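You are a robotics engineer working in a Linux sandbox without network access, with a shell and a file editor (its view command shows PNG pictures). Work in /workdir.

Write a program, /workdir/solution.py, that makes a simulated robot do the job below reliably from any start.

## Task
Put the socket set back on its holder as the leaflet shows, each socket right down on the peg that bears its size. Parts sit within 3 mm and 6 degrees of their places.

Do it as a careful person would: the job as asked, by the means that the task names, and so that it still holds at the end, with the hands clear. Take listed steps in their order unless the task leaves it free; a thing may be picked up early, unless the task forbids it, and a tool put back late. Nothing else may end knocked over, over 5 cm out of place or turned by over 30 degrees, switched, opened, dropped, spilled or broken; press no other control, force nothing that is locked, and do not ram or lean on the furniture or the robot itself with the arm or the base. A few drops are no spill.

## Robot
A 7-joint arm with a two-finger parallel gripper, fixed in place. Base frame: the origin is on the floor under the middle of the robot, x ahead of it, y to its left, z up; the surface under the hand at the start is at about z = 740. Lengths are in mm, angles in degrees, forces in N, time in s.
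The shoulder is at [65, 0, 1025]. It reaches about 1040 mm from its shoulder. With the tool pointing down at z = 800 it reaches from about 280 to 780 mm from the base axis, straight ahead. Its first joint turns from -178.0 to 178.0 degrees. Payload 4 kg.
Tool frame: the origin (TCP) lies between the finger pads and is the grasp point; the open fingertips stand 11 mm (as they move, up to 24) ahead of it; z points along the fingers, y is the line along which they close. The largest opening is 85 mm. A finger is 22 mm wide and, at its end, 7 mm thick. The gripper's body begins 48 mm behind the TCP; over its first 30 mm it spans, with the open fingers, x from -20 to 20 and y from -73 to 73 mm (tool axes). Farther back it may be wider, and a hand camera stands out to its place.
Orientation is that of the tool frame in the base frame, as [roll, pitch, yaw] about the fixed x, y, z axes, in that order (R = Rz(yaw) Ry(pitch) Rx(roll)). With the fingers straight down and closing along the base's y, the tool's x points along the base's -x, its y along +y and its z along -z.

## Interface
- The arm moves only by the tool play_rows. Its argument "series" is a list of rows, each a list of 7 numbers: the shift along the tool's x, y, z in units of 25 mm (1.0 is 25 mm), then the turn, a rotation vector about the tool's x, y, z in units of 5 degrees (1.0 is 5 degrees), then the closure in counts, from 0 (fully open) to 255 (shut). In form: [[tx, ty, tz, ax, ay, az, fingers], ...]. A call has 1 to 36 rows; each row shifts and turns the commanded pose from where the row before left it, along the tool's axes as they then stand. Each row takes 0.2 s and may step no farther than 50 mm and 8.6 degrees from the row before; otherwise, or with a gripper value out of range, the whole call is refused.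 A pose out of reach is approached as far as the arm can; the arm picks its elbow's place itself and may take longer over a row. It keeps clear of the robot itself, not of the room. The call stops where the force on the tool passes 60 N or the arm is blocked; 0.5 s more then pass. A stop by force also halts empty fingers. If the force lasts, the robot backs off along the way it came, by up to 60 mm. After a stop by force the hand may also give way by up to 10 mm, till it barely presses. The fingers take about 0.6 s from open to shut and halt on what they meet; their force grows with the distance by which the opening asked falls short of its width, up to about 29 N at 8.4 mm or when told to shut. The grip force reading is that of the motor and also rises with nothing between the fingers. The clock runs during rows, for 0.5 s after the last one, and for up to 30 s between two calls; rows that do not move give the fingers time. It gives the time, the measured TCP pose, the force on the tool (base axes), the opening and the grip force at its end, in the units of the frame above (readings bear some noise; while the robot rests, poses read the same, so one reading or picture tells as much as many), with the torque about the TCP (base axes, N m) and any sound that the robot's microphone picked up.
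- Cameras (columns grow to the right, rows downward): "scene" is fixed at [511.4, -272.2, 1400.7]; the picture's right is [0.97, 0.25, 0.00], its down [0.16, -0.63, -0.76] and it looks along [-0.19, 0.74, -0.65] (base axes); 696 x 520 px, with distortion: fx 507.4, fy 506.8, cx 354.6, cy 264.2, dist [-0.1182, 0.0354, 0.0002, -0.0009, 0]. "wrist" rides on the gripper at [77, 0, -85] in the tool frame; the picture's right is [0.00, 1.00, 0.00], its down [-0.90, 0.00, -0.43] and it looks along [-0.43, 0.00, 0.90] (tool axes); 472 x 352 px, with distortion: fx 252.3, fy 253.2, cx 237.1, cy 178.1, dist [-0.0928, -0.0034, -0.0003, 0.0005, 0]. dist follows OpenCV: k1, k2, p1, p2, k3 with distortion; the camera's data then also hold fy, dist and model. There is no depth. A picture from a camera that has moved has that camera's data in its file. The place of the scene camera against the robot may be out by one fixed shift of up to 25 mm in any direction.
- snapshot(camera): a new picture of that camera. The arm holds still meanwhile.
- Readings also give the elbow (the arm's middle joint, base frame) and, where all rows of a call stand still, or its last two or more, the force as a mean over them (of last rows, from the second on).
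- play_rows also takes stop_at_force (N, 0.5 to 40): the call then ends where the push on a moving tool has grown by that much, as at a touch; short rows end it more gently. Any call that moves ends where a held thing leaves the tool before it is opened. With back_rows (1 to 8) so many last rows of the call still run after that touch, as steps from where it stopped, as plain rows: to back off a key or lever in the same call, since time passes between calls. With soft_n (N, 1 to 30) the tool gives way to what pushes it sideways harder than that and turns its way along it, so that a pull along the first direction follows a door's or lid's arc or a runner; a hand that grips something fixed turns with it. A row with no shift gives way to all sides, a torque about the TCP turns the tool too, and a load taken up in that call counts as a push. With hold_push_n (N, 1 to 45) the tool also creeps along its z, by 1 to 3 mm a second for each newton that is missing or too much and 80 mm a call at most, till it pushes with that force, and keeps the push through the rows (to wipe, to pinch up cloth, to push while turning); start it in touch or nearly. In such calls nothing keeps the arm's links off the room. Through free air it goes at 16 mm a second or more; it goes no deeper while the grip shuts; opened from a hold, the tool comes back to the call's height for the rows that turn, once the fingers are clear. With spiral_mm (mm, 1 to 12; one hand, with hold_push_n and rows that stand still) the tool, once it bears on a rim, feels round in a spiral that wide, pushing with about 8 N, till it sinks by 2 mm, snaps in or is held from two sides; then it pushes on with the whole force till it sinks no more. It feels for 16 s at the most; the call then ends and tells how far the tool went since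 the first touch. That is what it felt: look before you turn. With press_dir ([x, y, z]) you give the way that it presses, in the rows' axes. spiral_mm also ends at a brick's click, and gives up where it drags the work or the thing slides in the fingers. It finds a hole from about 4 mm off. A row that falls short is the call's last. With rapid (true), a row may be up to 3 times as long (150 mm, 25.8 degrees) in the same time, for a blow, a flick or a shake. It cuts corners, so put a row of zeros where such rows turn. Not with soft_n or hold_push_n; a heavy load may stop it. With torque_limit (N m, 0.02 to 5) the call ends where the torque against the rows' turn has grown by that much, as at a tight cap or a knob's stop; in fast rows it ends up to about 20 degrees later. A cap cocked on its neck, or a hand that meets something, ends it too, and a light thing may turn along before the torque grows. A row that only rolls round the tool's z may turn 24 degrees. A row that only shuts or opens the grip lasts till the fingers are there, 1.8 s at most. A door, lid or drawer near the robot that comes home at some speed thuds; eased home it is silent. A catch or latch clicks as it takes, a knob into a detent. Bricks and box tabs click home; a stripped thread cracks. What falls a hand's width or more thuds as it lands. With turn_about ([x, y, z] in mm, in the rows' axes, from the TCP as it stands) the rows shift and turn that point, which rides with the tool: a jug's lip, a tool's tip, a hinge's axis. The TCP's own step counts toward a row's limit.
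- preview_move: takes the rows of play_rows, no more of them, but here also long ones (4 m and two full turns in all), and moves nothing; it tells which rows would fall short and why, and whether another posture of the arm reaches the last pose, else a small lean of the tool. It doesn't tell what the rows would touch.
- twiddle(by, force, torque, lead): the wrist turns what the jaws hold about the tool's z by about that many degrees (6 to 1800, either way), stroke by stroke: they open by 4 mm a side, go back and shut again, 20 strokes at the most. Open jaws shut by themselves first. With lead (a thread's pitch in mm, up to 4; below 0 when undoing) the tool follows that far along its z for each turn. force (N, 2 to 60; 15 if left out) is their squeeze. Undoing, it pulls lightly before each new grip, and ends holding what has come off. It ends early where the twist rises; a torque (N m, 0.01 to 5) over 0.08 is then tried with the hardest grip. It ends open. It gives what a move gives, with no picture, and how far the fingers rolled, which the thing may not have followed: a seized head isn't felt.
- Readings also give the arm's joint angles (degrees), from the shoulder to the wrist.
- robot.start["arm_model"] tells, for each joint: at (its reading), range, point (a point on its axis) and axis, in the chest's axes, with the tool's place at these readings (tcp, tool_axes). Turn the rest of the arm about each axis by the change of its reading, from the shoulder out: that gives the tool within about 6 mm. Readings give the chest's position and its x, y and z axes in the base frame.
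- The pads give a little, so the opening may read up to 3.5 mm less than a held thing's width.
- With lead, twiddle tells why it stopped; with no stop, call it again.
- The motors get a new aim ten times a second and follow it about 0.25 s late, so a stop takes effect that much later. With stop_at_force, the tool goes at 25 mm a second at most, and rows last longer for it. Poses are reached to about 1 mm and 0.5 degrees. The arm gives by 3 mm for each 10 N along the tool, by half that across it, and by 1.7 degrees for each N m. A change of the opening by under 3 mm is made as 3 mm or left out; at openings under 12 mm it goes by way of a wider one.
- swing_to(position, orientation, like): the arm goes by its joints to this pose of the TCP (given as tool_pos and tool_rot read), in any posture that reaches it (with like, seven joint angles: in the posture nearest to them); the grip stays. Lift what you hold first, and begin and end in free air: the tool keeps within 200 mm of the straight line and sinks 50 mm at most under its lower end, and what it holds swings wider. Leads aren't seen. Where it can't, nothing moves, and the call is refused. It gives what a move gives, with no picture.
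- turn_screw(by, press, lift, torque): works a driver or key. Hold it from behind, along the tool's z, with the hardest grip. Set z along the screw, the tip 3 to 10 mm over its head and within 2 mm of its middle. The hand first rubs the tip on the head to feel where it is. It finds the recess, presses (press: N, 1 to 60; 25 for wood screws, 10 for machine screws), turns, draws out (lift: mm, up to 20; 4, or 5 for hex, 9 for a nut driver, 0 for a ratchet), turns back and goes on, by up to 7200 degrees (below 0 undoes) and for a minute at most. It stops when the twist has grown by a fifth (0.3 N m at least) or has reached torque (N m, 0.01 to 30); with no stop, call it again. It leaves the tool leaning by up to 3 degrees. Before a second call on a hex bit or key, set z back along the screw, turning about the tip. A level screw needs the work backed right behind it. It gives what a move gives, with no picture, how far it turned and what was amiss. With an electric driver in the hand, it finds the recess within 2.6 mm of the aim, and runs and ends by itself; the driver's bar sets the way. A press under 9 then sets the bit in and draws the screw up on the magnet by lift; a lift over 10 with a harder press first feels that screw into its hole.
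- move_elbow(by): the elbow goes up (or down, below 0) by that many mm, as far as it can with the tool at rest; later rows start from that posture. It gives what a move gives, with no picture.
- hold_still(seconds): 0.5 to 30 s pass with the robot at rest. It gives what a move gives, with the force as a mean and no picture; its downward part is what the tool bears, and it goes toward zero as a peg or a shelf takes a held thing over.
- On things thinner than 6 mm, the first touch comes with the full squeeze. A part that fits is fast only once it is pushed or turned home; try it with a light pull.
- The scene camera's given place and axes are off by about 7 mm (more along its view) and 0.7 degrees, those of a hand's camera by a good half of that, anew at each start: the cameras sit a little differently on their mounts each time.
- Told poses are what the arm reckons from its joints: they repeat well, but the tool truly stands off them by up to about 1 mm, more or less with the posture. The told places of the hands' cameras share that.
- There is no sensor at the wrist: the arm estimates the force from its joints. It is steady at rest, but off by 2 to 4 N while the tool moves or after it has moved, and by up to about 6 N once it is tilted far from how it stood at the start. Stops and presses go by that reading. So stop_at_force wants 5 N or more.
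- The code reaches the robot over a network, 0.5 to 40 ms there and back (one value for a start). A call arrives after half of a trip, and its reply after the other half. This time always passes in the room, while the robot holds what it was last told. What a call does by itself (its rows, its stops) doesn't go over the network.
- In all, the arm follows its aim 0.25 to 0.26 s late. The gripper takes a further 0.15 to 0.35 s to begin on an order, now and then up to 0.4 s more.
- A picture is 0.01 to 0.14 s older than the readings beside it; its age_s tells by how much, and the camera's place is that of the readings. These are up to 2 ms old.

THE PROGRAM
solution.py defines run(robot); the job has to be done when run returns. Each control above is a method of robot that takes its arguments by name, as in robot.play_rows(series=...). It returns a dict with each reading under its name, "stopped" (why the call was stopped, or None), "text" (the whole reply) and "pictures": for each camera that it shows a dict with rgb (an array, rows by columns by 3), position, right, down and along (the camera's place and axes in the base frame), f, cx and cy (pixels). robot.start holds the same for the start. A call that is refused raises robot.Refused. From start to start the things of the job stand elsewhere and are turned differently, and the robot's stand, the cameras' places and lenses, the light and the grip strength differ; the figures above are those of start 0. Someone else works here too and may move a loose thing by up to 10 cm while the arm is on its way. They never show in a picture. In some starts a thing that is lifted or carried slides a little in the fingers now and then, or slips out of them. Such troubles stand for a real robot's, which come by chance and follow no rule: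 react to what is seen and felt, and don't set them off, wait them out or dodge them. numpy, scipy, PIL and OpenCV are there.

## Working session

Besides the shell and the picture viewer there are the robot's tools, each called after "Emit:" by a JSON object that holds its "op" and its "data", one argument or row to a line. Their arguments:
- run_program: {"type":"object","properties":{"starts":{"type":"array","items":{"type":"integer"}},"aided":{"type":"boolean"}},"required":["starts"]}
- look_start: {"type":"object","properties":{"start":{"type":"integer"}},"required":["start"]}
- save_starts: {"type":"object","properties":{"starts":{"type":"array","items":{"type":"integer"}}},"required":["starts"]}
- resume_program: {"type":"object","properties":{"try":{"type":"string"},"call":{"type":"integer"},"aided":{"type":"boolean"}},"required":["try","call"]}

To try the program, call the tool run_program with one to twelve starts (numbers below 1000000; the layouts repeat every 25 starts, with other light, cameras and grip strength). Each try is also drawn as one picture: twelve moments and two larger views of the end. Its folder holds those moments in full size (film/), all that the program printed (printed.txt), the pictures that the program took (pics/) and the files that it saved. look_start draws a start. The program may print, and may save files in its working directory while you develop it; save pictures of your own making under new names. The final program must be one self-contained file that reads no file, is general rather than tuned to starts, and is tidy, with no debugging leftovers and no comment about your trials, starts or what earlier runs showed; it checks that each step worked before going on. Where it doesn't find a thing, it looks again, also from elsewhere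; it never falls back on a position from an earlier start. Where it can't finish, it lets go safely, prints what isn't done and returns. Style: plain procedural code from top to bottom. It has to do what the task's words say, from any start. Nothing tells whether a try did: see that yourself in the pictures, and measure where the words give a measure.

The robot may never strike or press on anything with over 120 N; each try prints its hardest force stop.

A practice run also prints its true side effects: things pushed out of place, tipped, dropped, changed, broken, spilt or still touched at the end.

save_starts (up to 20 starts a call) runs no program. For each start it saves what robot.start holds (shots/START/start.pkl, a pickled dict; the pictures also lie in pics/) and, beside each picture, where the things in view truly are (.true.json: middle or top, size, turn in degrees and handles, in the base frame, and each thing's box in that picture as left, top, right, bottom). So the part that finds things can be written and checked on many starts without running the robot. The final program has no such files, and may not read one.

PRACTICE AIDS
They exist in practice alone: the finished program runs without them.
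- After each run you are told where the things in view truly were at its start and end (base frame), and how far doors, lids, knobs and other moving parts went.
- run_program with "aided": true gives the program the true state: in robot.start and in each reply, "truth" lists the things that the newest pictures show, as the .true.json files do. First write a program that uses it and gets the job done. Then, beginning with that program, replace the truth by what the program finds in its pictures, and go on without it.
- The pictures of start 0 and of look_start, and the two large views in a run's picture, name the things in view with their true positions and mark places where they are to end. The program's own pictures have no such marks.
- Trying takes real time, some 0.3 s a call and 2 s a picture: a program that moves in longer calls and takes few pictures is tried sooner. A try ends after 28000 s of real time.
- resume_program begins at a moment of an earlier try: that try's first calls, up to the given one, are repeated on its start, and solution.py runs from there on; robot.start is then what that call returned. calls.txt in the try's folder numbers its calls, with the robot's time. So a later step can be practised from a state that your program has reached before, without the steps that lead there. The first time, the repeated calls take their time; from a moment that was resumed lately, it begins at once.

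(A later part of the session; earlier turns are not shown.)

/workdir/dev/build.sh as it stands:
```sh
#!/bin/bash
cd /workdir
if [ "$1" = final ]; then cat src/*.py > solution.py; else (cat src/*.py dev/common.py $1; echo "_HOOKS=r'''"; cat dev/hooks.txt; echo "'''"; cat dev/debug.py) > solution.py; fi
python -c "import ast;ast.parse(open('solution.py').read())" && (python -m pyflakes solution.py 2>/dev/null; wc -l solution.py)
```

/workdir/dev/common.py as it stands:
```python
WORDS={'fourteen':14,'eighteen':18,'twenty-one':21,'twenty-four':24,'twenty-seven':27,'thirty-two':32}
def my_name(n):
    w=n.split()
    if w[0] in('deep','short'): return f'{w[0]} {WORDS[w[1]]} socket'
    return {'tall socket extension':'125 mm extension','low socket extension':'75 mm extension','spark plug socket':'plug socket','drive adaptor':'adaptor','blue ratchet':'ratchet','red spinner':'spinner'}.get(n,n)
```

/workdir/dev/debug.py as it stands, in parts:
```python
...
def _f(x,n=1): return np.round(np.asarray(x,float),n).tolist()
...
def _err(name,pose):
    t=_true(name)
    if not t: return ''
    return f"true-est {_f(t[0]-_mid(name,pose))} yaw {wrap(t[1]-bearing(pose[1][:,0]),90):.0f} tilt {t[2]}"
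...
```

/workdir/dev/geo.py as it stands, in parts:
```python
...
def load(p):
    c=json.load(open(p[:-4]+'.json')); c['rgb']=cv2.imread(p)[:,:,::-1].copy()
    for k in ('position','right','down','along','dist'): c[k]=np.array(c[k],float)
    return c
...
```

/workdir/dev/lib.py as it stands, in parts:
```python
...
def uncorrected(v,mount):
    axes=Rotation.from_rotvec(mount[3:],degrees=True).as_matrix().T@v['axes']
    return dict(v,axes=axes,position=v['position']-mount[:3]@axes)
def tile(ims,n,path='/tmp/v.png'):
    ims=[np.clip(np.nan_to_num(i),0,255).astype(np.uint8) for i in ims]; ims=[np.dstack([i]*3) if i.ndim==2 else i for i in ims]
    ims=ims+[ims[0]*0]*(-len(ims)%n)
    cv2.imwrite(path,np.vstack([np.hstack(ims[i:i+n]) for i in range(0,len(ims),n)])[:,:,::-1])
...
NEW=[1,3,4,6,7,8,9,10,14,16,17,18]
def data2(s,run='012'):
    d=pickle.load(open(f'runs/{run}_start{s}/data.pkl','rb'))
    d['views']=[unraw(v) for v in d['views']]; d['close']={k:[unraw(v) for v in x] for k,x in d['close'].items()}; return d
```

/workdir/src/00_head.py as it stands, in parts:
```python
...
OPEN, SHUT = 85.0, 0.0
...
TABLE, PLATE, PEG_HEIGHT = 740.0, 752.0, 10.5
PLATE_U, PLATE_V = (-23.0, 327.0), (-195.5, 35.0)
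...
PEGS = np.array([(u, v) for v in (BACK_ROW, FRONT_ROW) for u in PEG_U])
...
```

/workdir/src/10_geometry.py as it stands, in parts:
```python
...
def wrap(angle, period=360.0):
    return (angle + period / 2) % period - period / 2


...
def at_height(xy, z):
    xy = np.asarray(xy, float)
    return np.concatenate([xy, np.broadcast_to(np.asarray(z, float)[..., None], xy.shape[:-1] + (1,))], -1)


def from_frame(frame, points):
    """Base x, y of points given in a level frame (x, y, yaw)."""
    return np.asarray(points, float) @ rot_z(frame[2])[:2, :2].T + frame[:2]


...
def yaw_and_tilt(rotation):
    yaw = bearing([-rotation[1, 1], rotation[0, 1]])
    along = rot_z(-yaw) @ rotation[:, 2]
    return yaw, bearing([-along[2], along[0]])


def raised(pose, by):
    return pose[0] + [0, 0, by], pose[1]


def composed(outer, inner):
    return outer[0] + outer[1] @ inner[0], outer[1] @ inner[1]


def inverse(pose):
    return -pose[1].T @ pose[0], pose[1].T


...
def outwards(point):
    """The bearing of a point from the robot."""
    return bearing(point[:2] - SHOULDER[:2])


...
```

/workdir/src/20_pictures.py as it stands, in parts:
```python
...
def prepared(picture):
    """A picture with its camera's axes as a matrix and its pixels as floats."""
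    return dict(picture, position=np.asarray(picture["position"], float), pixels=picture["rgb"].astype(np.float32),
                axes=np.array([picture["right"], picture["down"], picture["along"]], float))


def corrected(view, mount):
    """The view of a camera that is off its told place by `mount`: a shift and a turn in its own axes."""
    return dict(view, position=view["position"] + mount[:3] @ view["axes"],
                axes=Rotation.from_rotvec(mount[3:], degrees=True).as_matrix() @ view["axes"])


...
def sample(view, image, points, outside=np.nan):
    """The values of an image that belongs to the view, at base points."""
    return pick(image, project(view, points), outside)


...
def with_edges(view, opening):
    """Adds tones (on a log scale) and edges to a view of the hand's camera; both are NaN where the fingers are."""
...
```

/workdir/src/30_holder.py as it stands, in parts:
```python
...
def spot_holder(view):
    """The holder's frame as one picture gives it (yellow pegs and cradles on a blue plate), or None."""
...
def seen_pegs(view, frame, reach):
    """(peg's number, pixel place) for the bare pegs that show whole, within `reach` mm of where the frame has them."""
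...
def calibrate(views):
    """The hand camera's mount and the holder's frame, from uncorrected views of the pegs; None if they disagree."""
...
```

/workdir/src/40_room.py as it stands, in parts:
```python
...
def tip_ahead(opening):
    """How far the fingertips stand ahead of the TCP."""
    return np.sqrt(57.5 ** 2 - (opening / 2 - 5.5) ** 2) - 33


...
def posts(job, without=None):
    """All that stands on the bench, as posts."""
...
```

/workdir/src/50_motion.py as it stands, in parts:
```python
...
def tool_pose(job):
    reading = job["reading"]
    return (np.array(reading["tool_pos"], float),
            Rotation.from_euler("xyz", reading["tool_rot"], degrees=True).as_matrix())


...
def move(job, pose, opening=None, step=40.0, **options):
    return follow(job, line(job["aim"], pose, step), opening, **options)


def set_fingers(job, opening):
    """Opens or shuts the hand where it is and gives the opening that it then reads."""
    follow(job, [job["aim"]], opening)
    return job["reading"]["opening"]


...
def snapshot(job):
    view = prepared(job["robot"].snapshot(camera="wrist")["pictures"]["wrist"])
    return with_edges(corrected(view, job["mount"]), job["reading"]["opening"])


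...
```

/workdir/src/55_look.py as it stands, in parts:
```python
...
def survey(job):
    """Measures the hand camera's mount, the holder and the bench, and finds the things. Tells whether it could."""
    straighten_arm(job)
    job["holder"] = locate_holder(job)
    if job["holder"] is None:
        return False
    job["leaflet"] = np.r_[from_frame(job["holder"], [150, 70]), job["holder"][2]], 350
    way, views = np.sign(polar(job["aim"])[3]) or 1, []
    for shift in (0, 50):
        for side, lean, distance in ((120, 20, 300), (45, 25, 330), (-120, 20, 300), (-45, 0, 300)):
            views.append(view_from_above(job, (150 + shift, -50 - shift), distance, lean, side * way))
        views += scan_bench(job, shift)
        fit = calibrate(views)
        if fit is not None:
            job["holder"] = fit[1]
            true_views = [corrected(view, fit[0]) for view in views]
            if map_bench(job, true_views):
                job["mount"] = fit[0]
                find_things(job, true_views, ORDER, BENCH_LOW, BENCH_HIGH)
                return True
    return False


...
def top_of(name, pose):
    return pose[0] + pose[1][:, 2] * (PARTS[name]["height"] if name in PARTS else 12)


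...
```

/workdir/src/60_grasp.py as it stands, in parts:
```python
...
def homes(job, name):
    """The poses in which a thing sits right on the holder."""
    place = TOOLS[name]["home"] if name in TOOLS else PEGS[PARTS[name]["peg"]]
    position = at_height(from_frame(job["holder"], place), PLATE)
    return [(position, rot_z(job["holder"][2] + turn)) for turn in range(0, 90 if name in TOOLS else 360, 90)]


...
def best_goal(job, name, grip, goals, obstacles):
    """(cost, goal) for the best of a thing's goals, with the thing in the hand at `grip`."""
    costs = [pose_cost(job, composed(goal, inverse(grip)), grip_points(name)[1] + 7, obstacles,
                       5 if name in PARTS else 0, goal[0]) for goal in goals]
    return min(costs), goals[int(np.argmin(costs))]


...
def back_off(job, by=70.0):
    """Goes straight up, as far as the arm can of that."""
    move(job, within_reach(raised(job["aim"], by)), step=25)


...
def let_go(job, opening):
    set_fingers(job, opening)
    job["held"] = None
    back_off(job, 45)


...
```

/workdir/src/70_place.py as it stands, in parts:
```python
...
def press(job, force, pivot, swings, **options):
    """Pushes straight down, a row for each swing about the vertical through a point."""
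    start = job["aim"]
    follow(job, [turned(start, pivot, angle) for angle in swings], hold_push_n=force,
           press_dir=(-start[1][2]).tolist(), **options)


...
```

```bash
cd /workdir && sed -n '/measure_part deep 27/,/put_back deep 27/p' runs/014_start8/log.txt | cut -c1-200; cat > /tmp/s.py <<'EOF'
exec(open('dev/lib.py').read())
for s in (6,7,8,11,13):
    M=pickle.load(open(f'runs/014_start{s}/meta.pkl','rb'))['meta']
    last=None
    for m in M:
        n=m['held']
        if not n or n not in m['truth']: last=None if not n else last; continue
        t=m['truth'][n]; R=Rotation.from_euler('xyz',m['reading']['tool_rot'],degrees=True).as_matrix()
        p=(np.array(t['centre'])-m['reading']['tool_pos'])@R; y=wrap(t['yaw']-yaw_and_tilt(R)[0])
        if last and last[0]==n and last[3]==0:
            d=p-last[1]
            if np.linalg.norm(d)>2 or abs(wrap(y-last[2]))>2 or t['tilt']>1: print(s,m['call'],n,d.round(1),round(wrap(y-last[2])),t['tilt'])
            last=(n,p,y,1)
        elif not last or last[0]!=n: last=(n,p,y,0)
print(m['truth'].get('spinner'), list(m['truth'].values())[0]); print(m['reading']['text'])
EOF
python /tmp/s.py; cat src/30_holder.py
```

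```text
[274|372] measure_part deep 27 socket 6 views at [176.0, 592.0] true-est [-0.5, -0.1, 0.0] yaw -1 tilt 0
[322|420] search_for deep 21 socket False  true ([601.0, 369.0, 755.0], 55.0, 90)
[322|420] plan_grasp tilt 0 q [69.0, -0.0, 58.0, -36.0] open 52 gap 15.5
[327|438] fit_in_hand d [-3.4, 1.5, 3.6] r [0.0, 1.0, 0.1] score 1.36 open 37.6 true-est [-0.4, -0.7, 0.0] yaw 30 tilt 0
[327|438] take True opening 37.6
[329|442] fit_in_hand d [-1.5, -0.0, 2.2] r [0.1, -5.4, -2.4] score 0.73 open 37.6 true-est [-0.9, 0.0, 0.8] yaw 30 tilt 0
[331|446] left_to_go 8.9 F [-1.2, -1.7, 14.2] open 37.2 xy [1.8, 0.1]
[333|449] fit_in_hand d [-5.6, 0.8, 1.4] r [0.2, -3.0, -6.1] score 1.03 open 36.8 true-est [-1.4, -0.4, 4.0] yaw 37 tilt 2
[338|456] press 25 F [-3.1, -2.1, 25.2] open 23.7
[339|457] push_home deep 27 socket high 9.5 tilt -0
[340|457] put_on_holder True true-est [-0.9, -0.2, 10.0] yaw 37 tilt 1
[340|457] put_back deep 27 socket True
7 112 deep 14 socket [-1.4  0.1  0.3] 4 0
7 431 short 14 socket [-0.7  0.5  0.4] 4 0
8 112 deep 14 socket [ 0.6  0.  -0.5] 3 0
None {'name': 'deep fourteen socket', 'centre': [591.0, 179.0, 786.0], 'size': [22.0, 22.0, 66.0], 'yaw': -91.0, 'tilt': 3, 'foot_top_z': [752.0, 819.0]}
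t: 737.3
tool_pos: [477.3, 93.9, 955.5]
tool_rot: [-179.9, -25.0, 12.8]
ft_force: [-0.3, 0.1, -1.6]
torque: [0.06, -0.25, -0.1]
opening: 84.7
grasp_force: 0.0
joint angles: [-17.7, 10.7, -34.3, 121.8, 16.0, 25.1, -15.1]
elbow: [129.0, -29.0, 1439.1]
joints allow a turn about the tool's z of: [180.0, -240.0]
chest position: [0.0, 0.1, 1024.8]
chest axes: [[1.0, 0.0, 0.0001], [0.0, 1.0, 0.0], [-0.0001, 0.0, 1.0]]


# ---------------------------------------------------------------- the holder and the hand camera's mount

def spot_holder(view):
    """The holder's frame as one picture gives it (yellow pegs and cradles on a blue plate), or None."""
    warm = warmth(view)
    relief = warm - cv2.medianBlur((warm * 127 + 128).astype(np.uint8), 21) / np.float32(127) + 128 / 127
    middles, areas = blobs(relief, 0.25)
    if len(middles) < 8:
        return None
    spots = on_level(view, middles, PLATE + 6)
    scale = view["f"] / np.linalg.norm(at_height(spots, PLATE) - view["position"], axis=1)
    spots = spots[(areas > 50 * scale ** 2) & (areas < 450 * scale ** 2)][:150]
    gaps = PEGS + [17, 0]
    best, best_score = None, 0.0
    for a, b in itertools.permutations(spots, 2):
        if abs(np.linalg.norm(a - b) - abs(FRONT_ROW)) > 7:
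            continue
        for u in PEG_U:
            frame = np.array([0, 0, bearing(a - b) - 90])
            frame[:2] = a - from_frame(frame, [u, BACK_ROW])
            for reach in (14, 9, 6):
                apart = np.linalg.norm(from_frame(frame, PEGS)[:, None] - spots, axis=2)
                found = apart.min(1) < reach
                if found.sum() < 4:
                    break
                model, seen = PEGS[found] @ [1, 1j], spots[apart.argmin(1)[found]] @ [1, 1j]
                turn = np.angle(np.vdot(model - model.mean(), seen - seen.mean()))
                origin = seen.mean() - model.mean() * np.exp(1j * turn)
                frame = np.array([origin.real, origin.imag, np.degrees(turn)])
            if found.sum() < 9:
                continue
            blue = np.mean(sample(view, warm, at_height(from_frame(frame, gaps - [0, 95]), PLATE), 1.0) < -0.05)
            score = np.clip(1 - (apart.min(1) / 8) ** 2, 0, 1).sum() + 4 * blue
            if score > best_score:
                best, best_score = frame, score
    return best


def peg_outline(view, place, yaw):
    """The middle, in pixels, and the area of a peg's outline."""
    corners = project(view, PEG_CORNERS @ rot_z(yaw).T + at_height(place, PLATE))
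    hull = corners[cv2.convexHull(corners.astype(np.float32), returnPoints=False)[:, 0]]
    following = np.roll(hull, -1, 0)
    cross = hull[:, 0] * following[:, 1] - hull[:, 1] * following[:, 0]
    if abs(cross.sum()) < 1e-3:
        return hull.mean(0), 0.0
    return (hull + following).T @ cross / (3 * cross.sum()), abs(cross.sum()) / 2


def seen_pegs(view, frame, reach):
    """(peg's number, pixel place) for the bare pegs that show whole, within `reach` mm of where the frame has them."""
    warm = warmth(view)
    places = from_frame(frame, PEGS)
    on_pegs = sample(view, warm, at_height(places, PLATE + 6), 0.0)
    beside = sample(view, warm, at_height(from_frame(frame, PEGS + [17, 10]), PLATE), 0.0)
    if not (on_pegs > 0.3).any() or not (beside < -0.1).any():
        return []
    middles, areas = blobs(warm, 0.45 * np.median(beside[beside < -0.1]) + 0.55 * np.median(on_pegs[on_pegs > 0.3]), 4)
    found = []
    for number, place in enumerate(places):
        middle, area = peg_outline(view, place, frame[2])
        fitting = middles[(areas > 0.75 * area) & (areas < 1.25 * area)]
        apart = np.linalg.norm(fitting - middle, axis=1)
        inside = np.all((middle > np.sqrt(area)) & (middle < np.array(warm.shape[::-1]) - np.sqrt(area)))
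        if inside and len(fitting) and apart.min() < reach * np.sqrt(area) / 13:
            found.append((number, fitting[apart.argmin()]))
    return found


def fit_mount(views, sightings, mount, holder):
    """The hand camera's mount and the holder's frame that best explain the sighted pegs, and the misfit in pixels."""
    def misfit(x):
        places = from_frame(x[6:9], PEGS)
        errors = []
        for view, pegs, slack in zip(views, sightings, x[9:].reshape(-1, 3)):
            view = corrected(dict(view, position=view["position"] + slack), x[:6])
            errors += [peg_outline(view, places[number], x[8])[0] - pixel for number, pixel in pegs]
        return np.concatenate([x[:3] / 20, x[3:6] / 2, x[9:]] + errors)

    fit = least_squares(misfit, np.r_[mount, holder, np.zeros(3 * len(views))], loss="soft_l1", f_scale=0.4, xtol=1e-5)
    return fit.x[:6], fit.x[6:9], np.percentile(abs(fit.fun[6 + 3 * len(views):]), 80)


def calibrate(views):
    """The hand camera's mount and the holder's frame, from uncorrected views of the pegs; None if they disagree."""
    frames = [(view, frame) for view, frame in zip(views, map(spot_holder, views)) if frame is not None]
    groups = [[(view, other) for view, other in frames
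               if np.linalg.norm(from_frame(other, PEGS) - from_frame(frame, PEGS), axis=1).max() < 28]
              for _, frame in frames]
    agreeing = max(groups, key=len, default=[])
    if len(agreeing) < 3:
        return None
    sightings = [seen_pegs(view, frame, 4.0) for view, frame in agreeing]
    if sum(map(len, sightings)) < 20:
        return None
    mount, holder, _ = fit_mount([view for view, _ in agreeing], sightings, np.zeros(6), agreeing[0][1])
    sightings = [seen_pegs(corrected(view, mount), holder, 5.0) for view in views]
    if sum(len(pegs) >= 6 for pegs in sightings) < 4:
        return None
    mount, holder, misfit = fit_mount(views, sightings, mount, holder)
    return (mount, holder) if misfit < 0.8 else None
```

```bash
cd /workdir && cat >> dev/lib.py <<'EOF'
def load_run(run):
    d=pickle.load(open(f'runs/{run}/meta.pkl','rb')); d['run']=run; return d
def raw_view(d,m):
    im=cv2.imread(f"runs/{d['run']}/pics/{m['call']+d.get('off',0):03d}_wrist.png")[:,:,::-1].copy()
    return with_edges(prepared(dict(m['cam'],rgb=im)),m['reading']['opening'])
def view_of(d,m): return corrected(raw_view(d,m),d['job']['mount'])
EOF
cat > /tmp/s.py <<'EOF'
exec(open('dev/lib.py').read())
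d=load_run('014_start2'); print([m['call'] for m in d['meta'][:24]])
views=[raw_view(d,m) for m in d['meta'][:22]]
for i,v in enumerate(views):
    f=spot_holder(v)
    if f is not None: print(i,f,[n for n,_ in seen_pegs(v,f,4)])
print(calibrate(views))
tile([v['rgb'] for v in views[:4]],2)
EOF
python /tmp/s.py
```

```text
[2, 4, 7, 9, 11, 13, 15, 17, 19, 21, 23, 25, 27, 29, 31, 33, 35, 37, 39, 41, 43, 45, 47, 49][ WARN:0@0.335] global loadsave.cpp:275 findDecoder imread_('runs/014_start2/pics/004_wrist.png'): can't open/read file: check file path/integrity
Traceback (most recent call last):
  File "/tmp/s.py", line 3, in <module>
    views=[raw_view(d,m) for m in d['meta'][:22]]
           ~~~~~~~~^^^^^
  File "<string>", line 27, in raw_view
TypeError: 'NoneType' object is not subscriptable
```

View /tmp/v.png

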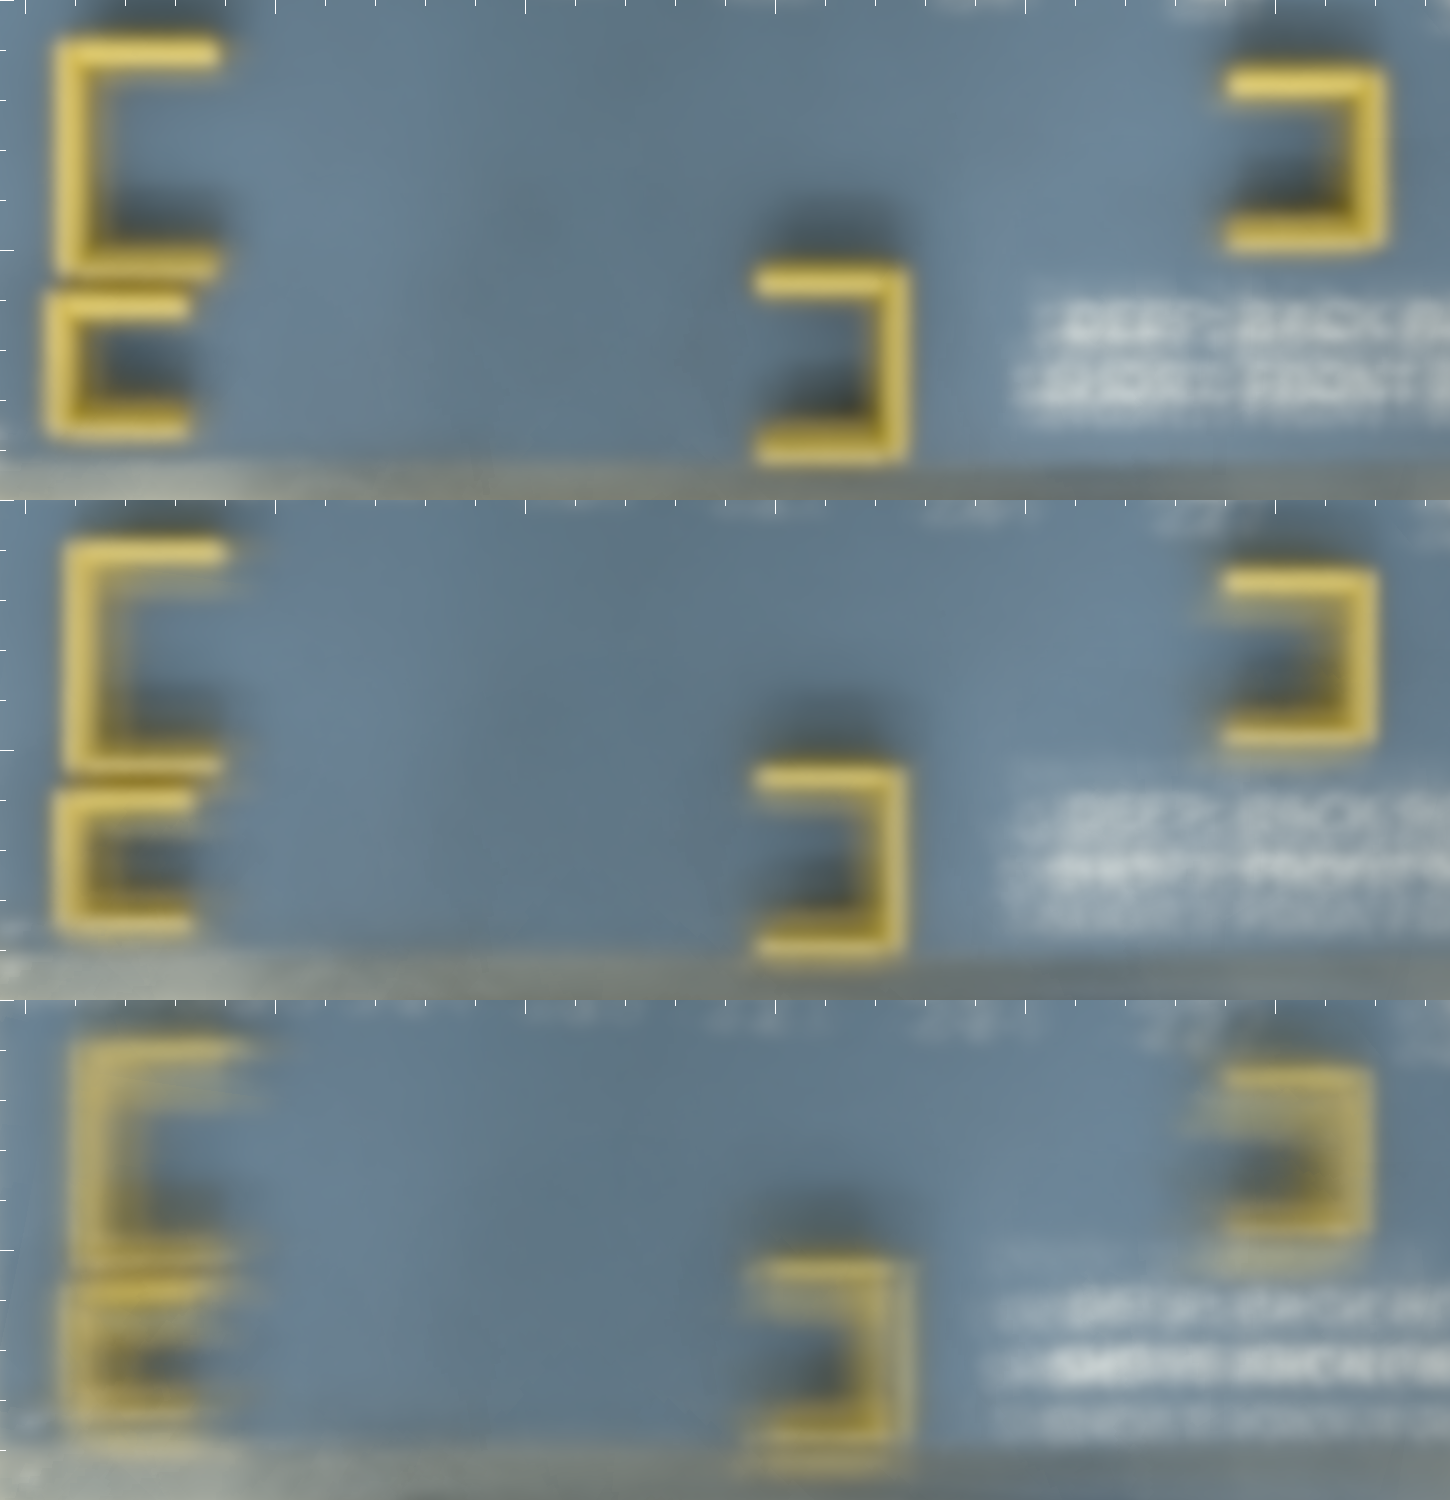

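```bash
cd /workdir && ls runs/014_start2/pics | grep png | head -12; ls runs/014_start2/pics | grep -c png; head -12 runs/014_start2/calls.txt;  ls runs/014_start6/pics | grep -c png; python -c "
import pickle
for s in (2,6): print(len(pickle.load(open(f'runs/014_start{s}/meta.pkl','rb'))['meta']))"; ls runs/014_start6/pics | grep png | tail -3; tail -3 runs/014_start6/calls.txt
```

```text
000_scene.png
000_wrist.png
002_wrist.png
005_wrist.png
009_wrist.png
011_wrist.png
014_wrist.png
016_wrist.png
018_wrist.png
020_wrist.png
023_wrist.png
025_wrist.png
548
1 3.0 s play_rows
2 3.0 s snapshot
3 5.9 s play_rows
4 5.9 s snapshot
5 12.1 s play_rows
6 13.7 s move_elbow
7 13.7 s snapshot
8 16.7 s play_rows
9 16.7 s snapshot
10 19.9 s play_rows
11 19.9 s snapshot
12 21.5 s play_rows
282
546
280
716_wrist.png
719_wrist.png
721_wrist.png
670 897.9 s snapshot
671 901.4 s play_rows
672 901.4 s snapshot
```

```bash
cd /workdir && python - <<'EOF'
s=open('dev/lib.py').read()
s=s[:s.index('def load_run')]+'''def load_run(run):
    d=pickle.load(open(f'runs/{run}/meta.pkl','rb')); d['run']=run
    files=sorted(glob.glob(f'runs/{run}/pics/*_wrist.png'),key=lambda f:int(f.split('/')[-1].split('_')[0]))[-len(d['meta']):]
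    for m,f in zip(d['meta'],files): m['file']=f
    return d
def raw_view(d,m): return with_edges(prepared(dict(m['cam'],rgb=cv2.imread(m['file'])[:,:,::-1].copy())),m['reading']['opening'])
def view_of(d,m): return corrected(raw_view(d,m),d['job']['mount'])
'''
open('dev/lib.py','w').write(s)
EOF
rm /tmp/v.png; python /tmp/s.py
```

```text
[2, 4, 7, 9, 11, 13, 15, 17, 19, 21, 23, 25, 27, 29, 31, 33, 35, 37, 39, 41, 43, 45, 47, 49]
0 [247.65 656.85 -45.09] [1, 2, 3, 4, 5, 6, 7, 9, 10, 11, 12, 13, 14, 15]
1 [271.9  628.18 -45.07] [1, 2, 3, 4, 5, 10, 11, 12, 13]
2 [249.48 665.46 -45.38] [1, 2, 3, 4, 5, 9, 10, 11, 12, 13, 14]
3 [242.08 664.53 -44.51] [1, 2, 3, 4, 5, 6, 10, 11, 12]
11 [275.81 632.14 -45.04] [1, 2, 3, 4, 5, 8, 9, 10, 11, 12, 13]
12 [270.77 627.39 -45.18] [0, 1, 2, 3, 4, 9, 10, 11, 12, 13]
13 [267.2  631.57 -44.92] [2, 3, 4, 5, 11, 12, 13]
14 [272.42 636.47 -45.05] [2, 3, 4, 5, 6, 10, 11, 12, 13]
18 [262.74 637.97 -45.13] [2, 3, 4, 5, 6, 10, 11]
(array([-17.6 ,   2.45,  14.07,  -0.02,  -0.42,   1.65]), array([251.91, 633.84, -43.17]))
```

View /tmp/v.png

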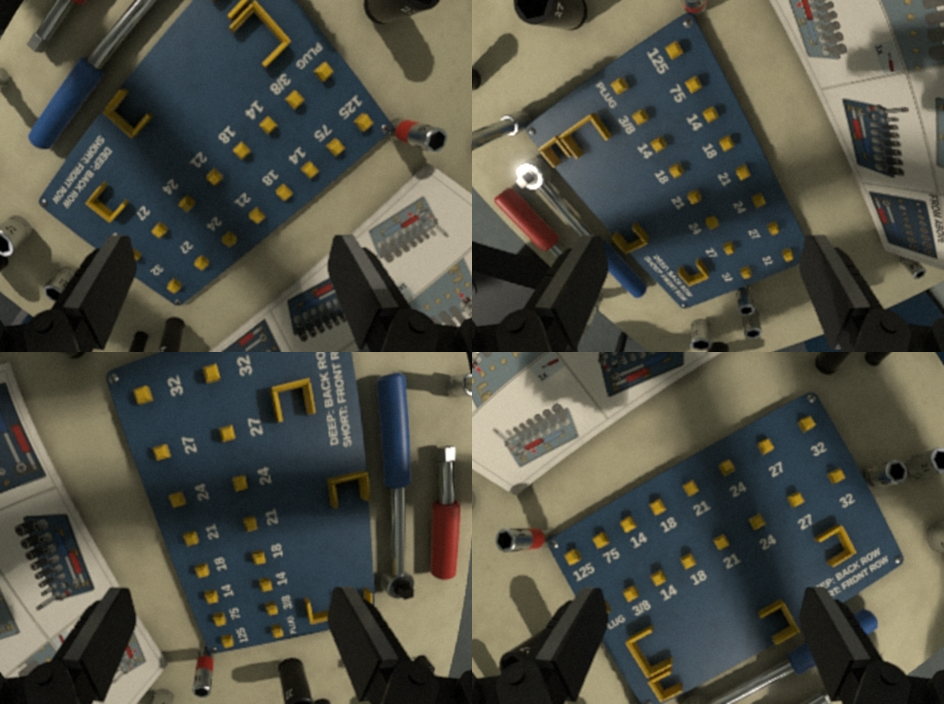

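```bash
cd /workdir && python - <<'EOF'
s=open('src/30_holder.py').read()
s=s.replace('''def spot_holder(view):''','''def plate_rim(margin):
    """Points round the plate, `margin` outside its edges, in the holder's frame."""
    u, v = (np.linspace(low - margin, high + margin, 9) for low, high in (PLATE_U, PLATE_V))
    return np.array([(a, b) for a in u for b in v if a in u[[0, -1]] or b in v[[0, -1]]])


def spot_holder(view):''')
s=s.replace("    gaps = PEGS + [17, 0]\n","    rims = np.array([plate_rim(-12), plate_rim(16)])\n")
s=s.replace('''            blue = np.mean(sample(view, warm, at_height(from_frame(frame, gaps - [0, 95]), PLATE), 1.0) < -0.05)
            score = np.clip(1 - (apart.min(1) / 8) ** 2, 0, 1).sum() + 4 * blue
''','''            inside, outside = sample(view, warm, at_height(from_frame(frame, rims), PLATE))
            astray = np.sum(inside > -0.05) + np.sum(outside < -0.05)
            score = np.clip(1 - (apart.min(1) / 12) ** 2, 0, 1).sum() - astray / 2 + 4
''')
i=s.index('def calibrate')
s=s[:i]+'''def calibrate(views):
    """The hand camera's mount and the holder's frame, from uncorrected views of the pegs; None if they disagree."""
    frames = [(view, frame) for view, frame in zip(views, map(spot_holder, views)) if frame is not None]
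    groups = {tuple(i for i, (_, other) in enumerate(frames)
                    if np.linalg.norm(from_frame(other, PEGS) - from_frame(frame, PEGS), axis=1).max() < 22)
              for _, frame in frames}
    best, most = None, 45
    for group in sorted(groups, key=len, reverse=True)[:4]:
        sightings = [seen_pegs(*frames[i], 4.0) for i in group]
        if len(group) < 3 or sum(map(len, sightings)) < 20:
            continue
        mount, holder, _ = fit_mount([frames[i][0] for i in group], sightings, np.zeros(6), frames[group[0]][1])
        sightings = [seen_pegs(corrected(view, mount), holder, 5.0) for view in views]
        if sum(map(len, sightings)) > most + 3:
            mount, holder, misfit = fit_mount(views, sightings, mount, holder)
            if misfit < 0.6 and np.linalg.norm(mount[:3]) < 18:
                best, most = (mount, holder), sum(map(len, sightings))
    return best
'''
open('src/30_holder.py','w').write(s)
EOF
cat > /tmp/s.py <<'EOF'
exec(open('dev/lib.py').read())
_fm=fit_mount
def fit_mount(v,s,m,h):
    r=_fm(v,s,m,h); L.append((sum(map(len,s)),round(r[2],2))); return r
def test(tag,views,scene=None):
    global L; L=[]; t=time.time(); r=calibrate(views); t=time.time()-t
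    fr=[spot_holder(v) for v in views]
    dev=[round(np.linalg.norm(from_frame(f,PEGS)-from_frame(r[1],PEGS),axis=1).max()) for f in fr if f is not None] if r else fr
    print(tag,r and r[0],r and r[1],dev,L,f'{t:.0f}s')
for s in (2,6,7,8,11,13):
    d=load_run(f'014_start{s}'); test(s,[raw_view(d,m) for m in d['meta'][:22]])
for s in NEW:
    d=data2(s); test(s,d['views'])
EOF
python /tmp/s.py 2>&1 | cut -c1-220
```

```text
2 [ 2.66 -2.22 14.35 -0.   -0.38 -0.17] [276.22 630.37 -45.03] [5, 5, 6, 6, 2, 7, 9, 7, 16] [(75, np.float64(0.32)), (200, np.float64(0.28))] 11s
6 [ 0.07  1.65 -3.64 -0.04 -0.21  0.01] [347.02 630.16 -45.04] [3, 2, 4, 3, 4, 5, 3, 3, 3, 1, 2, 4] [(163, np.float64(0.19)), (218, np.float64(0.2))] 14s
7 [2.29 0.12 6.08 0.15 0.12 0.05] [346.15 630.45 -44.97] [3, 2, 3, 2, 2, 2, 3, 1, 3, 4, 4] [(153, np.float64(0.17)), (202, np.float64(0.19))] 16s
8 [ 0.32  0.19  1.02 -0.23  0.37 -0.02] [276.18 630.21 -45.04] [2, 2, 3, 2, 4, 2, 2, 2, 3, 4, 3] [(163, np.float64(0.26)), (203, np.float64(0.27))] 14s
11 [ 3.51  4.01  2.94  0.13 -0.05  0.29] [346.76 629.63 -45.03] [8, 7, 7, 7, 6, 7, 7, 8, 8, 9] [(146, np.float64(0.21)), (205, np.float64(0.22))] 12s
13 [-3.74  2.39  8.33 -0.25 -0.14 -0.01] [590.28 250.7  -89.98] [4, 4, 5, 5, 6, 8, 6, 4, 2, 4, 3, 2] [(161, np.float64(0.25)), (200, np.float64(0.27))] 14s
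1 [ 0.01 -0.   -0.    0.    0.   -0.  ] [274.59 631.09 -44.87] [3, 1, 1, 1, 1, 1, 1, 2, 1, 2, 2] [(159, np.float64(0.25)), (221, np.float64(0.25))] 15s
3 [-0.01  0.03 -0.01 -0.   -0.   -0.  ] [590.46 199.7  -90.05] [2, 1, 2, 1, 2, 1, 1, 2, 1, 1, 2] [(155, np.float64(0.19)), (210, np.float64(0.21))] 14s
4 [ 0.    0.01 -0.   -0.    0.    0.  ] [381.98 594.73 -45.02] [1, 1, 2, 1, 2, 1, 1, 1, 1, 3, 2, 2] [(162, np.float64(0.35)), (219, np.float64(0.35))] 15s
6 [-0.  0. -0. -0. -0. -0.] [347.08 630.22 -45.03] [1, 1, 2, 1, 1, 1, 1, 1, 0, 1, 2, 1, 2, 1] [(189, np.float64(0.18)), (228, np.float64(0.19))] 14s
7 [ 0. -0.  0.  0.  0. -0.] [346.11 630.37 -44.97] [1, 1, 1, 1, 2, 1, 1, 1, 1, 0, 1, 1] [(169, np.float64(0.18)), (224, np.float64(0.2))] 11s
8 [ 0.01  0.01  0.   -0.    0.   -0.  ] [276.1  630.02 -45.12] [1, 1, 1, 0, 1, 1, 1, 2, 1, 0, 1, 1, 2] [(176, np.float64(0.26)), (223, np.float64(0.26))] 17s
9 [-0.    0.02 -0.   -0.   -0.   -0.  ] [240.69 665.45 -45.02] [1, 1, 2, 1, 1, 1, 0, 0, 1, 1, 1, 2, 1, 2] [(184, np.float64(0.25)), (224, np.float64(0.26))] 12s
10 [-0.02  0.01  0.   -0.   -0.    0.  ] [381.94 594.79 -45.01] [1, 1, 1, 1, 3, 1, 1, 1, 1, 0, 1, 2] [(164, np.float64(0.29)), (227, np.float64(0.29))] 16s
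14 [-0.01 -0.    0.    0.   -0.    0.  ] [590.45 200.64 -89.98] [1, 1, 1, 0, 1, 1, 2, 1, 1, 1, 2, 1, 1, 1] [(187, np.float64(0.18)), (216, np.float64(0.18))] 12s
16 [ 0.  0.  0. -0. -0. -0.] [590.8  250.84 -90.04] [2, 1, 1, 1, 1, 1, 1, 1, 1, 0, 1, 2] [(171, np.float64(0.28)), (208, np.float64(0.28))] 10s
17 [-0.01  0.01  0.   -0.   -0.   -0.  ] [381.57 595.45 -44.95] [1, 1, 1, 1, 2, 0, 1, 1, 1, 1, 1] [(154, np.float64(0.28)), (220, np.float64(0.27))] 11s
18 [-0.01 -0.01  0.    0.   -0.    0.  ] [240.63 665.76 -45.04] [2, 1, 2, 1, 1, 1, 1, 1, 1, 1, 0, 1, 2] [(182, np.float64(0.22)), (226, np.float64(0.22))] 11s
```

```bash
cd /workdir && python - <<'EOF'
s=open('src/30_holder.py').read()
i=s.index('def calibrate')
s=s[:i]+'''def calibrate(views, guess):
    """The hand camera's mount and the holder's frame, from uncorrected views of the pegs; None if they disagree."""
    frames = [(view, spot_holder(corrected(view, guess))) for view in views]
    frames = [(view, frame) for view, frame in frames if frame is not None]
    groups = {tuple(i for i, (_, other) in enumerate(frames)
                    if np.linalg.norm(from_frame(other, PEGS) - from_frame(frame, PEGS), axis=1).max() < 22)
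              for _, frame in frames}
    best, most = None, 90
    for group in sorted(groups, key=len, reverse=True)[:4]:
        sightings = [seen_pegs(corrected(frames[i][0], guess), frames[i][1], 4.0) for i in group]
        if len(group) < 3 or sum(map(len, sightings)) < 20:
            continue
        mount, holder, _ = fit_mount([frames[i][0] for i in group], sightings, guess, frames[group[0]][1])
        sightings = [seen_pegs(corrected(view, mount), holder, 5.0) for view in views]
        if sum(map(len, sightings)) > 1.1 * most:
            mount, holder, misfit = fit_mount(views, sightings, mount, holder)
            if misfit < 0.6:
                best, most = (mount, holder), sum(map(len, sightings))
    return best
'''
open('src/30_holder.py','w').write(s)
s=open('src/55_look.py').read()
s=s.replace("        fit = calibrate(views)\n","        fit = next(filter(None, (calibrate(views, depth * np.eye(6)[2]) for depth in (0, 15, -15))), None)\n")
open('src/55_look.py','w').write(s)
EOF
cat > /tmp/s.py <<'EOF'
exec(open('dev/lib.py').read())
_fm=fit_mount
def fit_mount(v,s,m,h):
    r=_fm(v,s,m,h); L.append((sum(map(len,s)),round(float(r[2]),2))); return r
rng=np.random.default_rng(1)
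for k,s in enumerate(NEW):
    d=data2(s); m=np.r_[rng.normal(0,6,2),(-1)**k*rng.uniform(15,28),rng.normal(0,.7,3)]
    views=[uncorrected(v,m) for v in d['views']]; L=[]
    for depth in (0,15,-15):
        r=calibrate(views,depth*np.eye(6)[2])
        if r: break
    print(s,m,depth,r and (r[0]-m),r and r[1],L)
EOF
python /tmp/s.py 2>&1 | cut -c1-250
```

```text
1 [ 2.07  4.93 16.87 -0.91  0.63  0.31] 0 [ 0.   -0.04 -0.01  0.01 -0.   -0.  ] [274.6  631.1  -44.87] [(72, 0.26), (221, 0.25)]
3 [ -3.22   3.49 -22.14   0.21   0.02   0.38] -15 [ 0.02  0.02 -0.   -0.    0.   -0.  ] [590.46 199.7  -90.05] [(124, 2.34), (111, 2.34), (101, 2.2), (101, 2.29), (135, 0.2), (209, 0.21)]
4 [-4.42 -0.98 18.94  0.42  0.03 -0.2 ] 0 [ 0.01  0.03 -0.   -0.    0.    0.  ] [381.98 594.73 -45.02] [(50, 0.35), (219, 0.35)]
6 [ -4.69  -1.54 -24.75  -0.19   0.91   0.7 ] -15 [ 0. -0.  0.  0. -0. -0.] [347.09 630.22 -45.03] [(120, 2.28), (114, 2.37), (103, 2.31), (99, 2.42), (149, 0.19), (226, 0.19), (142, 0.19), (135, 0.18)]
7 [-16.27 -11.33  22.04  -0.3    0.15   0.15] 15 [ 0.01  0.01 -0.   -0.    0.   -0.  ] [346.12 630.36 -44.97] [(118, 0.17), (224, 0.2), (108, 0.18), (103, 0.17), (96, 0.17)]
8 [ 12.71  -6.67 -25.1    1.43   0.45   0.46] -15 [-0.01  0.05 -0.   -0.01 -0.   -0.  ] [276.11 630.03 -45.12] [(135, 2.2), (132, 2.18), (117, 2.22), (113, 2.43), (136, 0.27), (223, 0.27), (124, 0.27), (121, 0.28), (116, 0.26)]
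9 [-3.08 -9.89 15.81  0.08 -0.86 -0.48] 0 [ 0.01  0.04 -0.01 -0.01  0.   -0.  ] [240.69 665.45 -45.02] [(71, 0.24), (224, 0.26), (66, 0.24), (67, 0.24), (65, 0.23)]
10 [ -0.43  -5.67 -21.62   0.07   0.02  -0.35] -15 [-0.02  0.02  0.01 -0.   -0.    0.  ] [381.93 594.79 -45.01] [(145, 2.42), (136, 2.42), (124, 2.55), (127, 2.46), (169, 0.27), (227, 0.29)]
14 [ 3.56  5.35 25.23 -0.57  0.51 -0.35] 15 [-0.02 -0.03  0.    0.   -0.    0.  ] [590.45 200.64 -89.98] [(107, 2.04), (98, 1.96), (100, 2.11), (88, 2.12), (152, 0.18), (216, 0.18)]
16 [  5.27  -6.43 -26.2   -0.01  -0.87  -0.22] -15 [ 0.    0.02  0.   -0.    0.    0.  ] [590.8  250.84 -90.04] [(128, 2.35), (116, 2.42), (116, 2.31), (122, 2.37), (132, 0.28), (208, 0.28), (120, 0.28), (118, 0.28), (106, 0.28)]
17 [ 0.32  1.64 24.36 -0.78  0.14 -0.33] 15 [-0.01 -0.02 -0.    0.   -0.    0.  ] [381.57 595.45 -44.95] [(66, 1.95), (70, 2.05), (57, 2.23), (24, 0.72), (115, 0.29), (220, 0.28)]
18 [  1.41   4.56 -27.53   0.18   0.86  -0.21] -15 [-0.01 -0.02  0.    0.   -0.    0.  ] [240.63 665.76 -45.04] [(87, 2.19), (86, 2.25), (86, 2.06), (75, 2.14), (105, 0.21), (225, 0.22), (97, 0.21), (84, 0.21)]
```

```bash
cd /workdir && sed -n '/measure_part deep 18/,/put_back deep 18/p' runs/014_start8/log.txt | cut -c1-170; cat > dev/resume.py <<'EOF'

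def restore(robot,run,call):
    import pickle
    d=pickle.load(open(f'/workdir/runs/{run}/meta.pkl','rb')); m=[m for m in d['meta'] if m['call']<=call][-1]
    job=dict(d['job'],robot=robot,reading=robot.start,places=m['places'],done=m['done'],held=m['held'],grip=m['grip'])
    job['aim']=tool_pose(job); job['opening']=SHUT if job['held'] else robot.start['opening']; _J['job']=job
    return job
EOF
cat > /tmp/exp.py <<'EOF'
def run(robot):
    job=restore(robot,'014_start8',CALL0); name='deep 18 socket'
    goal=best_goal(job,name,job['grip'],homes(job,name),posts(job))[1]
    tool=composed(goal,inverse(job['grip']))
    def show(tag,ref):
        p=tool_pose(job); snapshot(job)
        print(tag,'d',_f(p[0]-ref[0]),'r',_f(Rotation.from_matrix(p[1]@ref[1].T).as_rotvec(degrees=True)),'F',job['reading']['ft_force'],'T',job['reading']['torque'],_err(name,goal))
    print('radial',outwards(goal[0]),'yaw',yaw_and_tilt(tool[1]),job['reading']['joint angles'])
    move(job,raised(tool,12.5),step=10); show('above',tool)
    for z in (9,6,3,0,-2,-4):
        move(job,raised(tool,z),step=3); show(f'z{z}',tool)
    move(job,raised(tool,0),step=3); show('back',tool)
    job['places'][name]=goal
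    let_go(job,33); show('free',tool)
    opening=10; rot=tool[1]; tool=top_of(name,goal)-rot[:,2]*tip_ahead(opening),rot
    set_fingers(job,opening); move(job,raised(tool,5),step=10); show('tip above',tool)
    for z in (0,-2,-4,-6,-8,-10,0,4):
        move(job,raised(tool,z),step=3); show(f'tip z{z}',tool)
    a=job['aim']; press(job,25,goal[0],[0]*10); show('hold_push',tool)
    back_off(job,30); show('end',tool)
EOF
C=$(grep -A8 "measure_part deep 18" runs/014_start8/log.txt | grep fit_in_hand | sed -n 2p | sed -E 's/^\[([0-9]+).*/\1/'); echo $C; (cat dev/resume.py; echo "CALL0=$C"; cat /tmp/exp.py) > /tmp/x.py; dev/build.sh /tmp/x.py
```

```text
[130|192] measure_part deep 18 socket 4 views at [117.0, 479.0] true-est [-0.4, -0.1, 0.0] yaw 1 tilt 0
[132|193] plan_grasp tilt 0 q [98.0, -0.0, 42.0, -13.0] open 40 gap 19.3
[137|199] fit_in_hand d [-2.5, 0.8, 3.8] r [-0.0, 1.0, -1.4] score 1.30 open 25.6 true-est [-0.4, -0.1, -0.0] yaw 1 tilt 0
[137|199] take True opening 25.6
[139|203] fit_in_hand d [-4.9, 0.9, 5.8] r [0.0, -1.6, -0.3] score 1.04 open 25.6 true-est [-0.7, 0.7, -0.1] yaw 1 tilt 0
[141|207] left_to_go -0.8 F [-2.6, 1.0, 13.3] open 25.6 xy [-1.7, 2.8]
[142|207] fit_in_hand d [-0.3, 1.4, -0.3] r [-0.1, -5.4, 1.6] score 0.84 open 25.6 true-est [-0.1, -0.4, 1.8] yaw -1 tilt 4
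[147|214] press 25 F [-2.1, -6.8, 25.4] open 10.4
[148|215] push_home deep 18 socket high 0.9 tilt -0
[149|215] put_on_holder True true-est [-0.5, 1.2, 1.0] yaw -1 tilt 4
[149|215] put_back deep 18 socket True
139
1373 solution.py
```

Emit:
{"op": "resume_program", "data": {
  "try": "014_start8",
  "call": 139,
  "aided": true
}}

```text
start 8: the program ran to its end; ended at 226 s after 42 calls; force stops 0; side effects: none; picture: runs/015_start8/film.png
truly, at the start (base frame, mm): deep fourteen socket middle [589.0, 355.0, 773.0], turned 120.0 degrees; short fourteen socket middle [537.0, 280.0, 759.0], turned -5.0 degrees; deep eighteen socket middle [117.0, 479.0, 773.0], turned 3.0 degrees; short eighteen socket middle [453.0, 276.0, 759.0], turned -99.0 degrees; deep twenty-one socket middle [529.0, 388.0, 773.0], turned -144.0 degrees; short twenty-one socket middle [368.0, 236.0, 759.0], turned 148.0 degrees; deep twenty-four socket middle [125.0, 682.0, 773.0], turned -123.0 degrees; short twenty-four socket middle [239.0, 726.0, 759.0], turned 76.0 degrees; deep twenty-seven socket middle [175.0, 592.0, 773.0], turned -40.0 degrees; short twenty-seven socket middle [483.0, 182.0, 759.0], turned -152.0 degrees; deep thirty-two socket middle [364.0, 151.0, 773.0], turned 47.0 degrees; short thirty-two socket middle [36.0, 587.0, 759.0], turned -105.0 degrees; tall socket extension middle [103.0, 555.0, 803.0], turned -88.0 degrees; low socket extension middle [559.0, 200.0, 778.0], turned 82.0 degrees; spark plug socket middle [60.0, 708.0, 772.0], turned 150.0 degrees; drive adaptor middle [228.0, 650.0, 760.0], turned -50.0 degrees
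truly, at the end (base frame, mm): deep fourteen socket middle [327.0, 579.0, 785.0], turned -133.0 degrees; short fourteen socket middle [537.0, 280.0, 759.0], turned -5.0 degrees; deep eighteen socket middle [353.0, 554.0, 786.0], turned 44.0 degrees; short eighteen socket middle [453.0, 276.0, 759.0], turned -99.0 degrees; deep twenty-one socket middle [529.0, 388.0, 773.0], turned -144.0 degrees; short twenty-one socket middle [368.0, 236.0, 759.0], turned 148.0 degrees; deep twenty-four socket middle [125.0, 682.0, 773.0], turned -123.0 degrees; short twenty-four socket middle [239.0, 726.0, 759.0], turned 76.0 degrees; deep twenty-seven socket middle [175.0, 592.0, 773.0], turned -40.0 degrees; short twenty-seven socket middle [483.0, 182.0, 759.0], turned -152.0 degrees; deep thirty-two socket middle [364.0, 151.0, 773.0], turned 47.0 degrees; short thirty-two socket middle [36.0, 587.0, 759.0], turned -105.0 degrees; tall socket extension middle [276.0, 629.0, 815.0], turned -44.0 degrees; low socket extension middle [302.0, 603.0, 790.0], turned 135.0 degrees; spark plug socket middle [60.0, 708.0, 772.0], turned 150.0 degrees; drive adaptor middle [228.0, 650.0, 760.0], turned -50.0 degrees
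3, 0.4, 12.5] r [-0.1, -0.0, -0.1] F [0.7, 1.3, -0.8] T [-0.18, 0.17, -0.14] true-est [-0.5, 1.2, 13.0] yaw 1 tilt 0
z9 d [-0.1, 0.4, 9.4] r [-0.2, -0.1, -0.1] F [1.2, 1.6, -1.1] T [-0.21, 0.01, -0.16] true-est [-0.5, 0.2, 9.0] yaw 1 tilt 0
z6 d [-0.4, -0.0, 8.0] r [0.1, 0.2, -0.1] F [1.6, 0.6, 2.3] T [-0.23, 0.21, -0.25] true-est [-0.5, 0.2, 8.0] yaw 1 tilt 0
z3 d [-0.5, 0.7, 7.3] r [0.2, 0.1, -0.1] F [0.4, -0.1, 4.6] T [-0.35, 0.05, -0.13] true-est [-0.5, 1.2, 7.0] yaw 1 tilt 1
z0 d [-1.1, 2.0, 5.7] r [0.4, 0.2, 0.0] F [-0.6, -0.2, 8.2] T [-0.33, 0.15, -0.13] true-est [-1.5, 1.2, 6.0] yaw 0 tilt 3
z-2 d [-1.1, 2.0, 4.9] r [0.6, 0.2, 0.0] F [-0.8, -0.1, 10.3] T [-0.3, 0.21, -0.18] true-est [-1.5, 1.2, 5.0] yaw 0 tilt 3
z-4 d [-1.1, 2.1, 2.9] r [0.3, 0.1, 0.0] F [-1.1, -0.1, 10.0] T [-0.35, 0.36, -0.03] true-est [-1.5, 1.2, 3.0] yaw -1 tilt 4
back d [-1.1, 2.0, 2.8] r [0.4, 0.2, 0.0] F [-0.1, 1.6, 4.8] T [-0.27, 0.31, -0.02] true-est [-1.5, 1.2, 3.0] yaw -1 tilt 4
free d [-0.0, 0.1, 44.0] r [0.0, -0.1, 0.1] F [1.5, 1.1, -1.7] T [-0.22, 0.12, -0.03] true-est [-1.5, 1.2, 3.0] yaw -1 tilt 4
tip above d [-0.0, 0.1, 3.6] r [0.0, 0.0, 0.1] F [0.6, 0.6, 0.5] T [-0.09, 0.04, 0.06] true-est [-1.5, 1.2, 3.0] yaw -1 tilt 4
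tip z0 d [0.1, 0.5, 3.1] r [0.0, -0.1, 0.1] F [-0.4, -0.7, 6.1] T [-0.16, 0.04, 0.02] true-est [-1.5, 2.2, 3.0] yaw 0 tilt 4
tip z-2 d [0.9, 1.1, 3.3] r [0.2, -0.1, 0.1] F [0.2, -0.6, 8.7] T [-0.15, 0.12, -0.1] true-est [-0.5, 2.2, 3.0] yaw 0 tilt 4
tip z-4 d [0.8, 1.1, 3.0] r [0.2, -0.2, 0.1] F [0.1, -0.7, 10.8] T [-0.17, 0.11, -0.1] true-est [-0.5, 2.2, 3.0] yaw 0 tilt 4
tip z-6 d [0.3, 0.8, 1.1] r [0.2, -0.1, 0.1] F [-1.2, -1.1, 11.6] T [-0.14, -0.01, -0.22] true-est [-1.5, 2.2, 1.0] yaw 0 tilt 4
tip z-8 d [1.1, 0.3, 0.9] r [0.2, -0.1, 0.1] F [-1.7, -2.4, 13.6] T [-0.19, 0.0, -0.21] true-est [-0.5, 2.2, 1.0] yaw 0 tilt 4
tip z-10 d [1.3, 0.3, 0.8] r [0.1, -0.2, 0.1] F [-1.6, -4.1, 16.5] T [-0.24, 0.05, -0.16] true-est [-0.5, 2.2, 1.0] yaw 0 tilt 4
tip z0 d [1.0, 0.2, 1.1] r [0.0, -0.1, 0.1] F [0.1, 0.0, 3.6] T [-0.03, -0.09, -0.2] true-est [-0.5, 1.2, 1.0] yaw 0 tilt 4
tip z4 d [-0.5, -0.1, 2.0] r [0.0, 0.0, 0.1] F [-0.1, 1.2, 0.0] T [-0.15, -0.09, -0.17] true-est [-0.5, 1.2, 1.0] yaw 0 tilt 4
hold_push d [1.4, 0.1, 0.7] r [0.1, -0.2, 0.0] F [-2.1, -6.8, 25.3] T [-0.51, 0.12, -0.05] true-est [-0.5, 1.2, 1.0] yaw -1 tilt 3
end d [-0.2, -0.3, 12.6] r [0.0, 0.0, 0.1] F [0.4, 0.6, -0.7] T [-0.17, 0.03, -0.13] true-est [-0.5, 1.2, 1.0] yaw -1 tilt 3
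```

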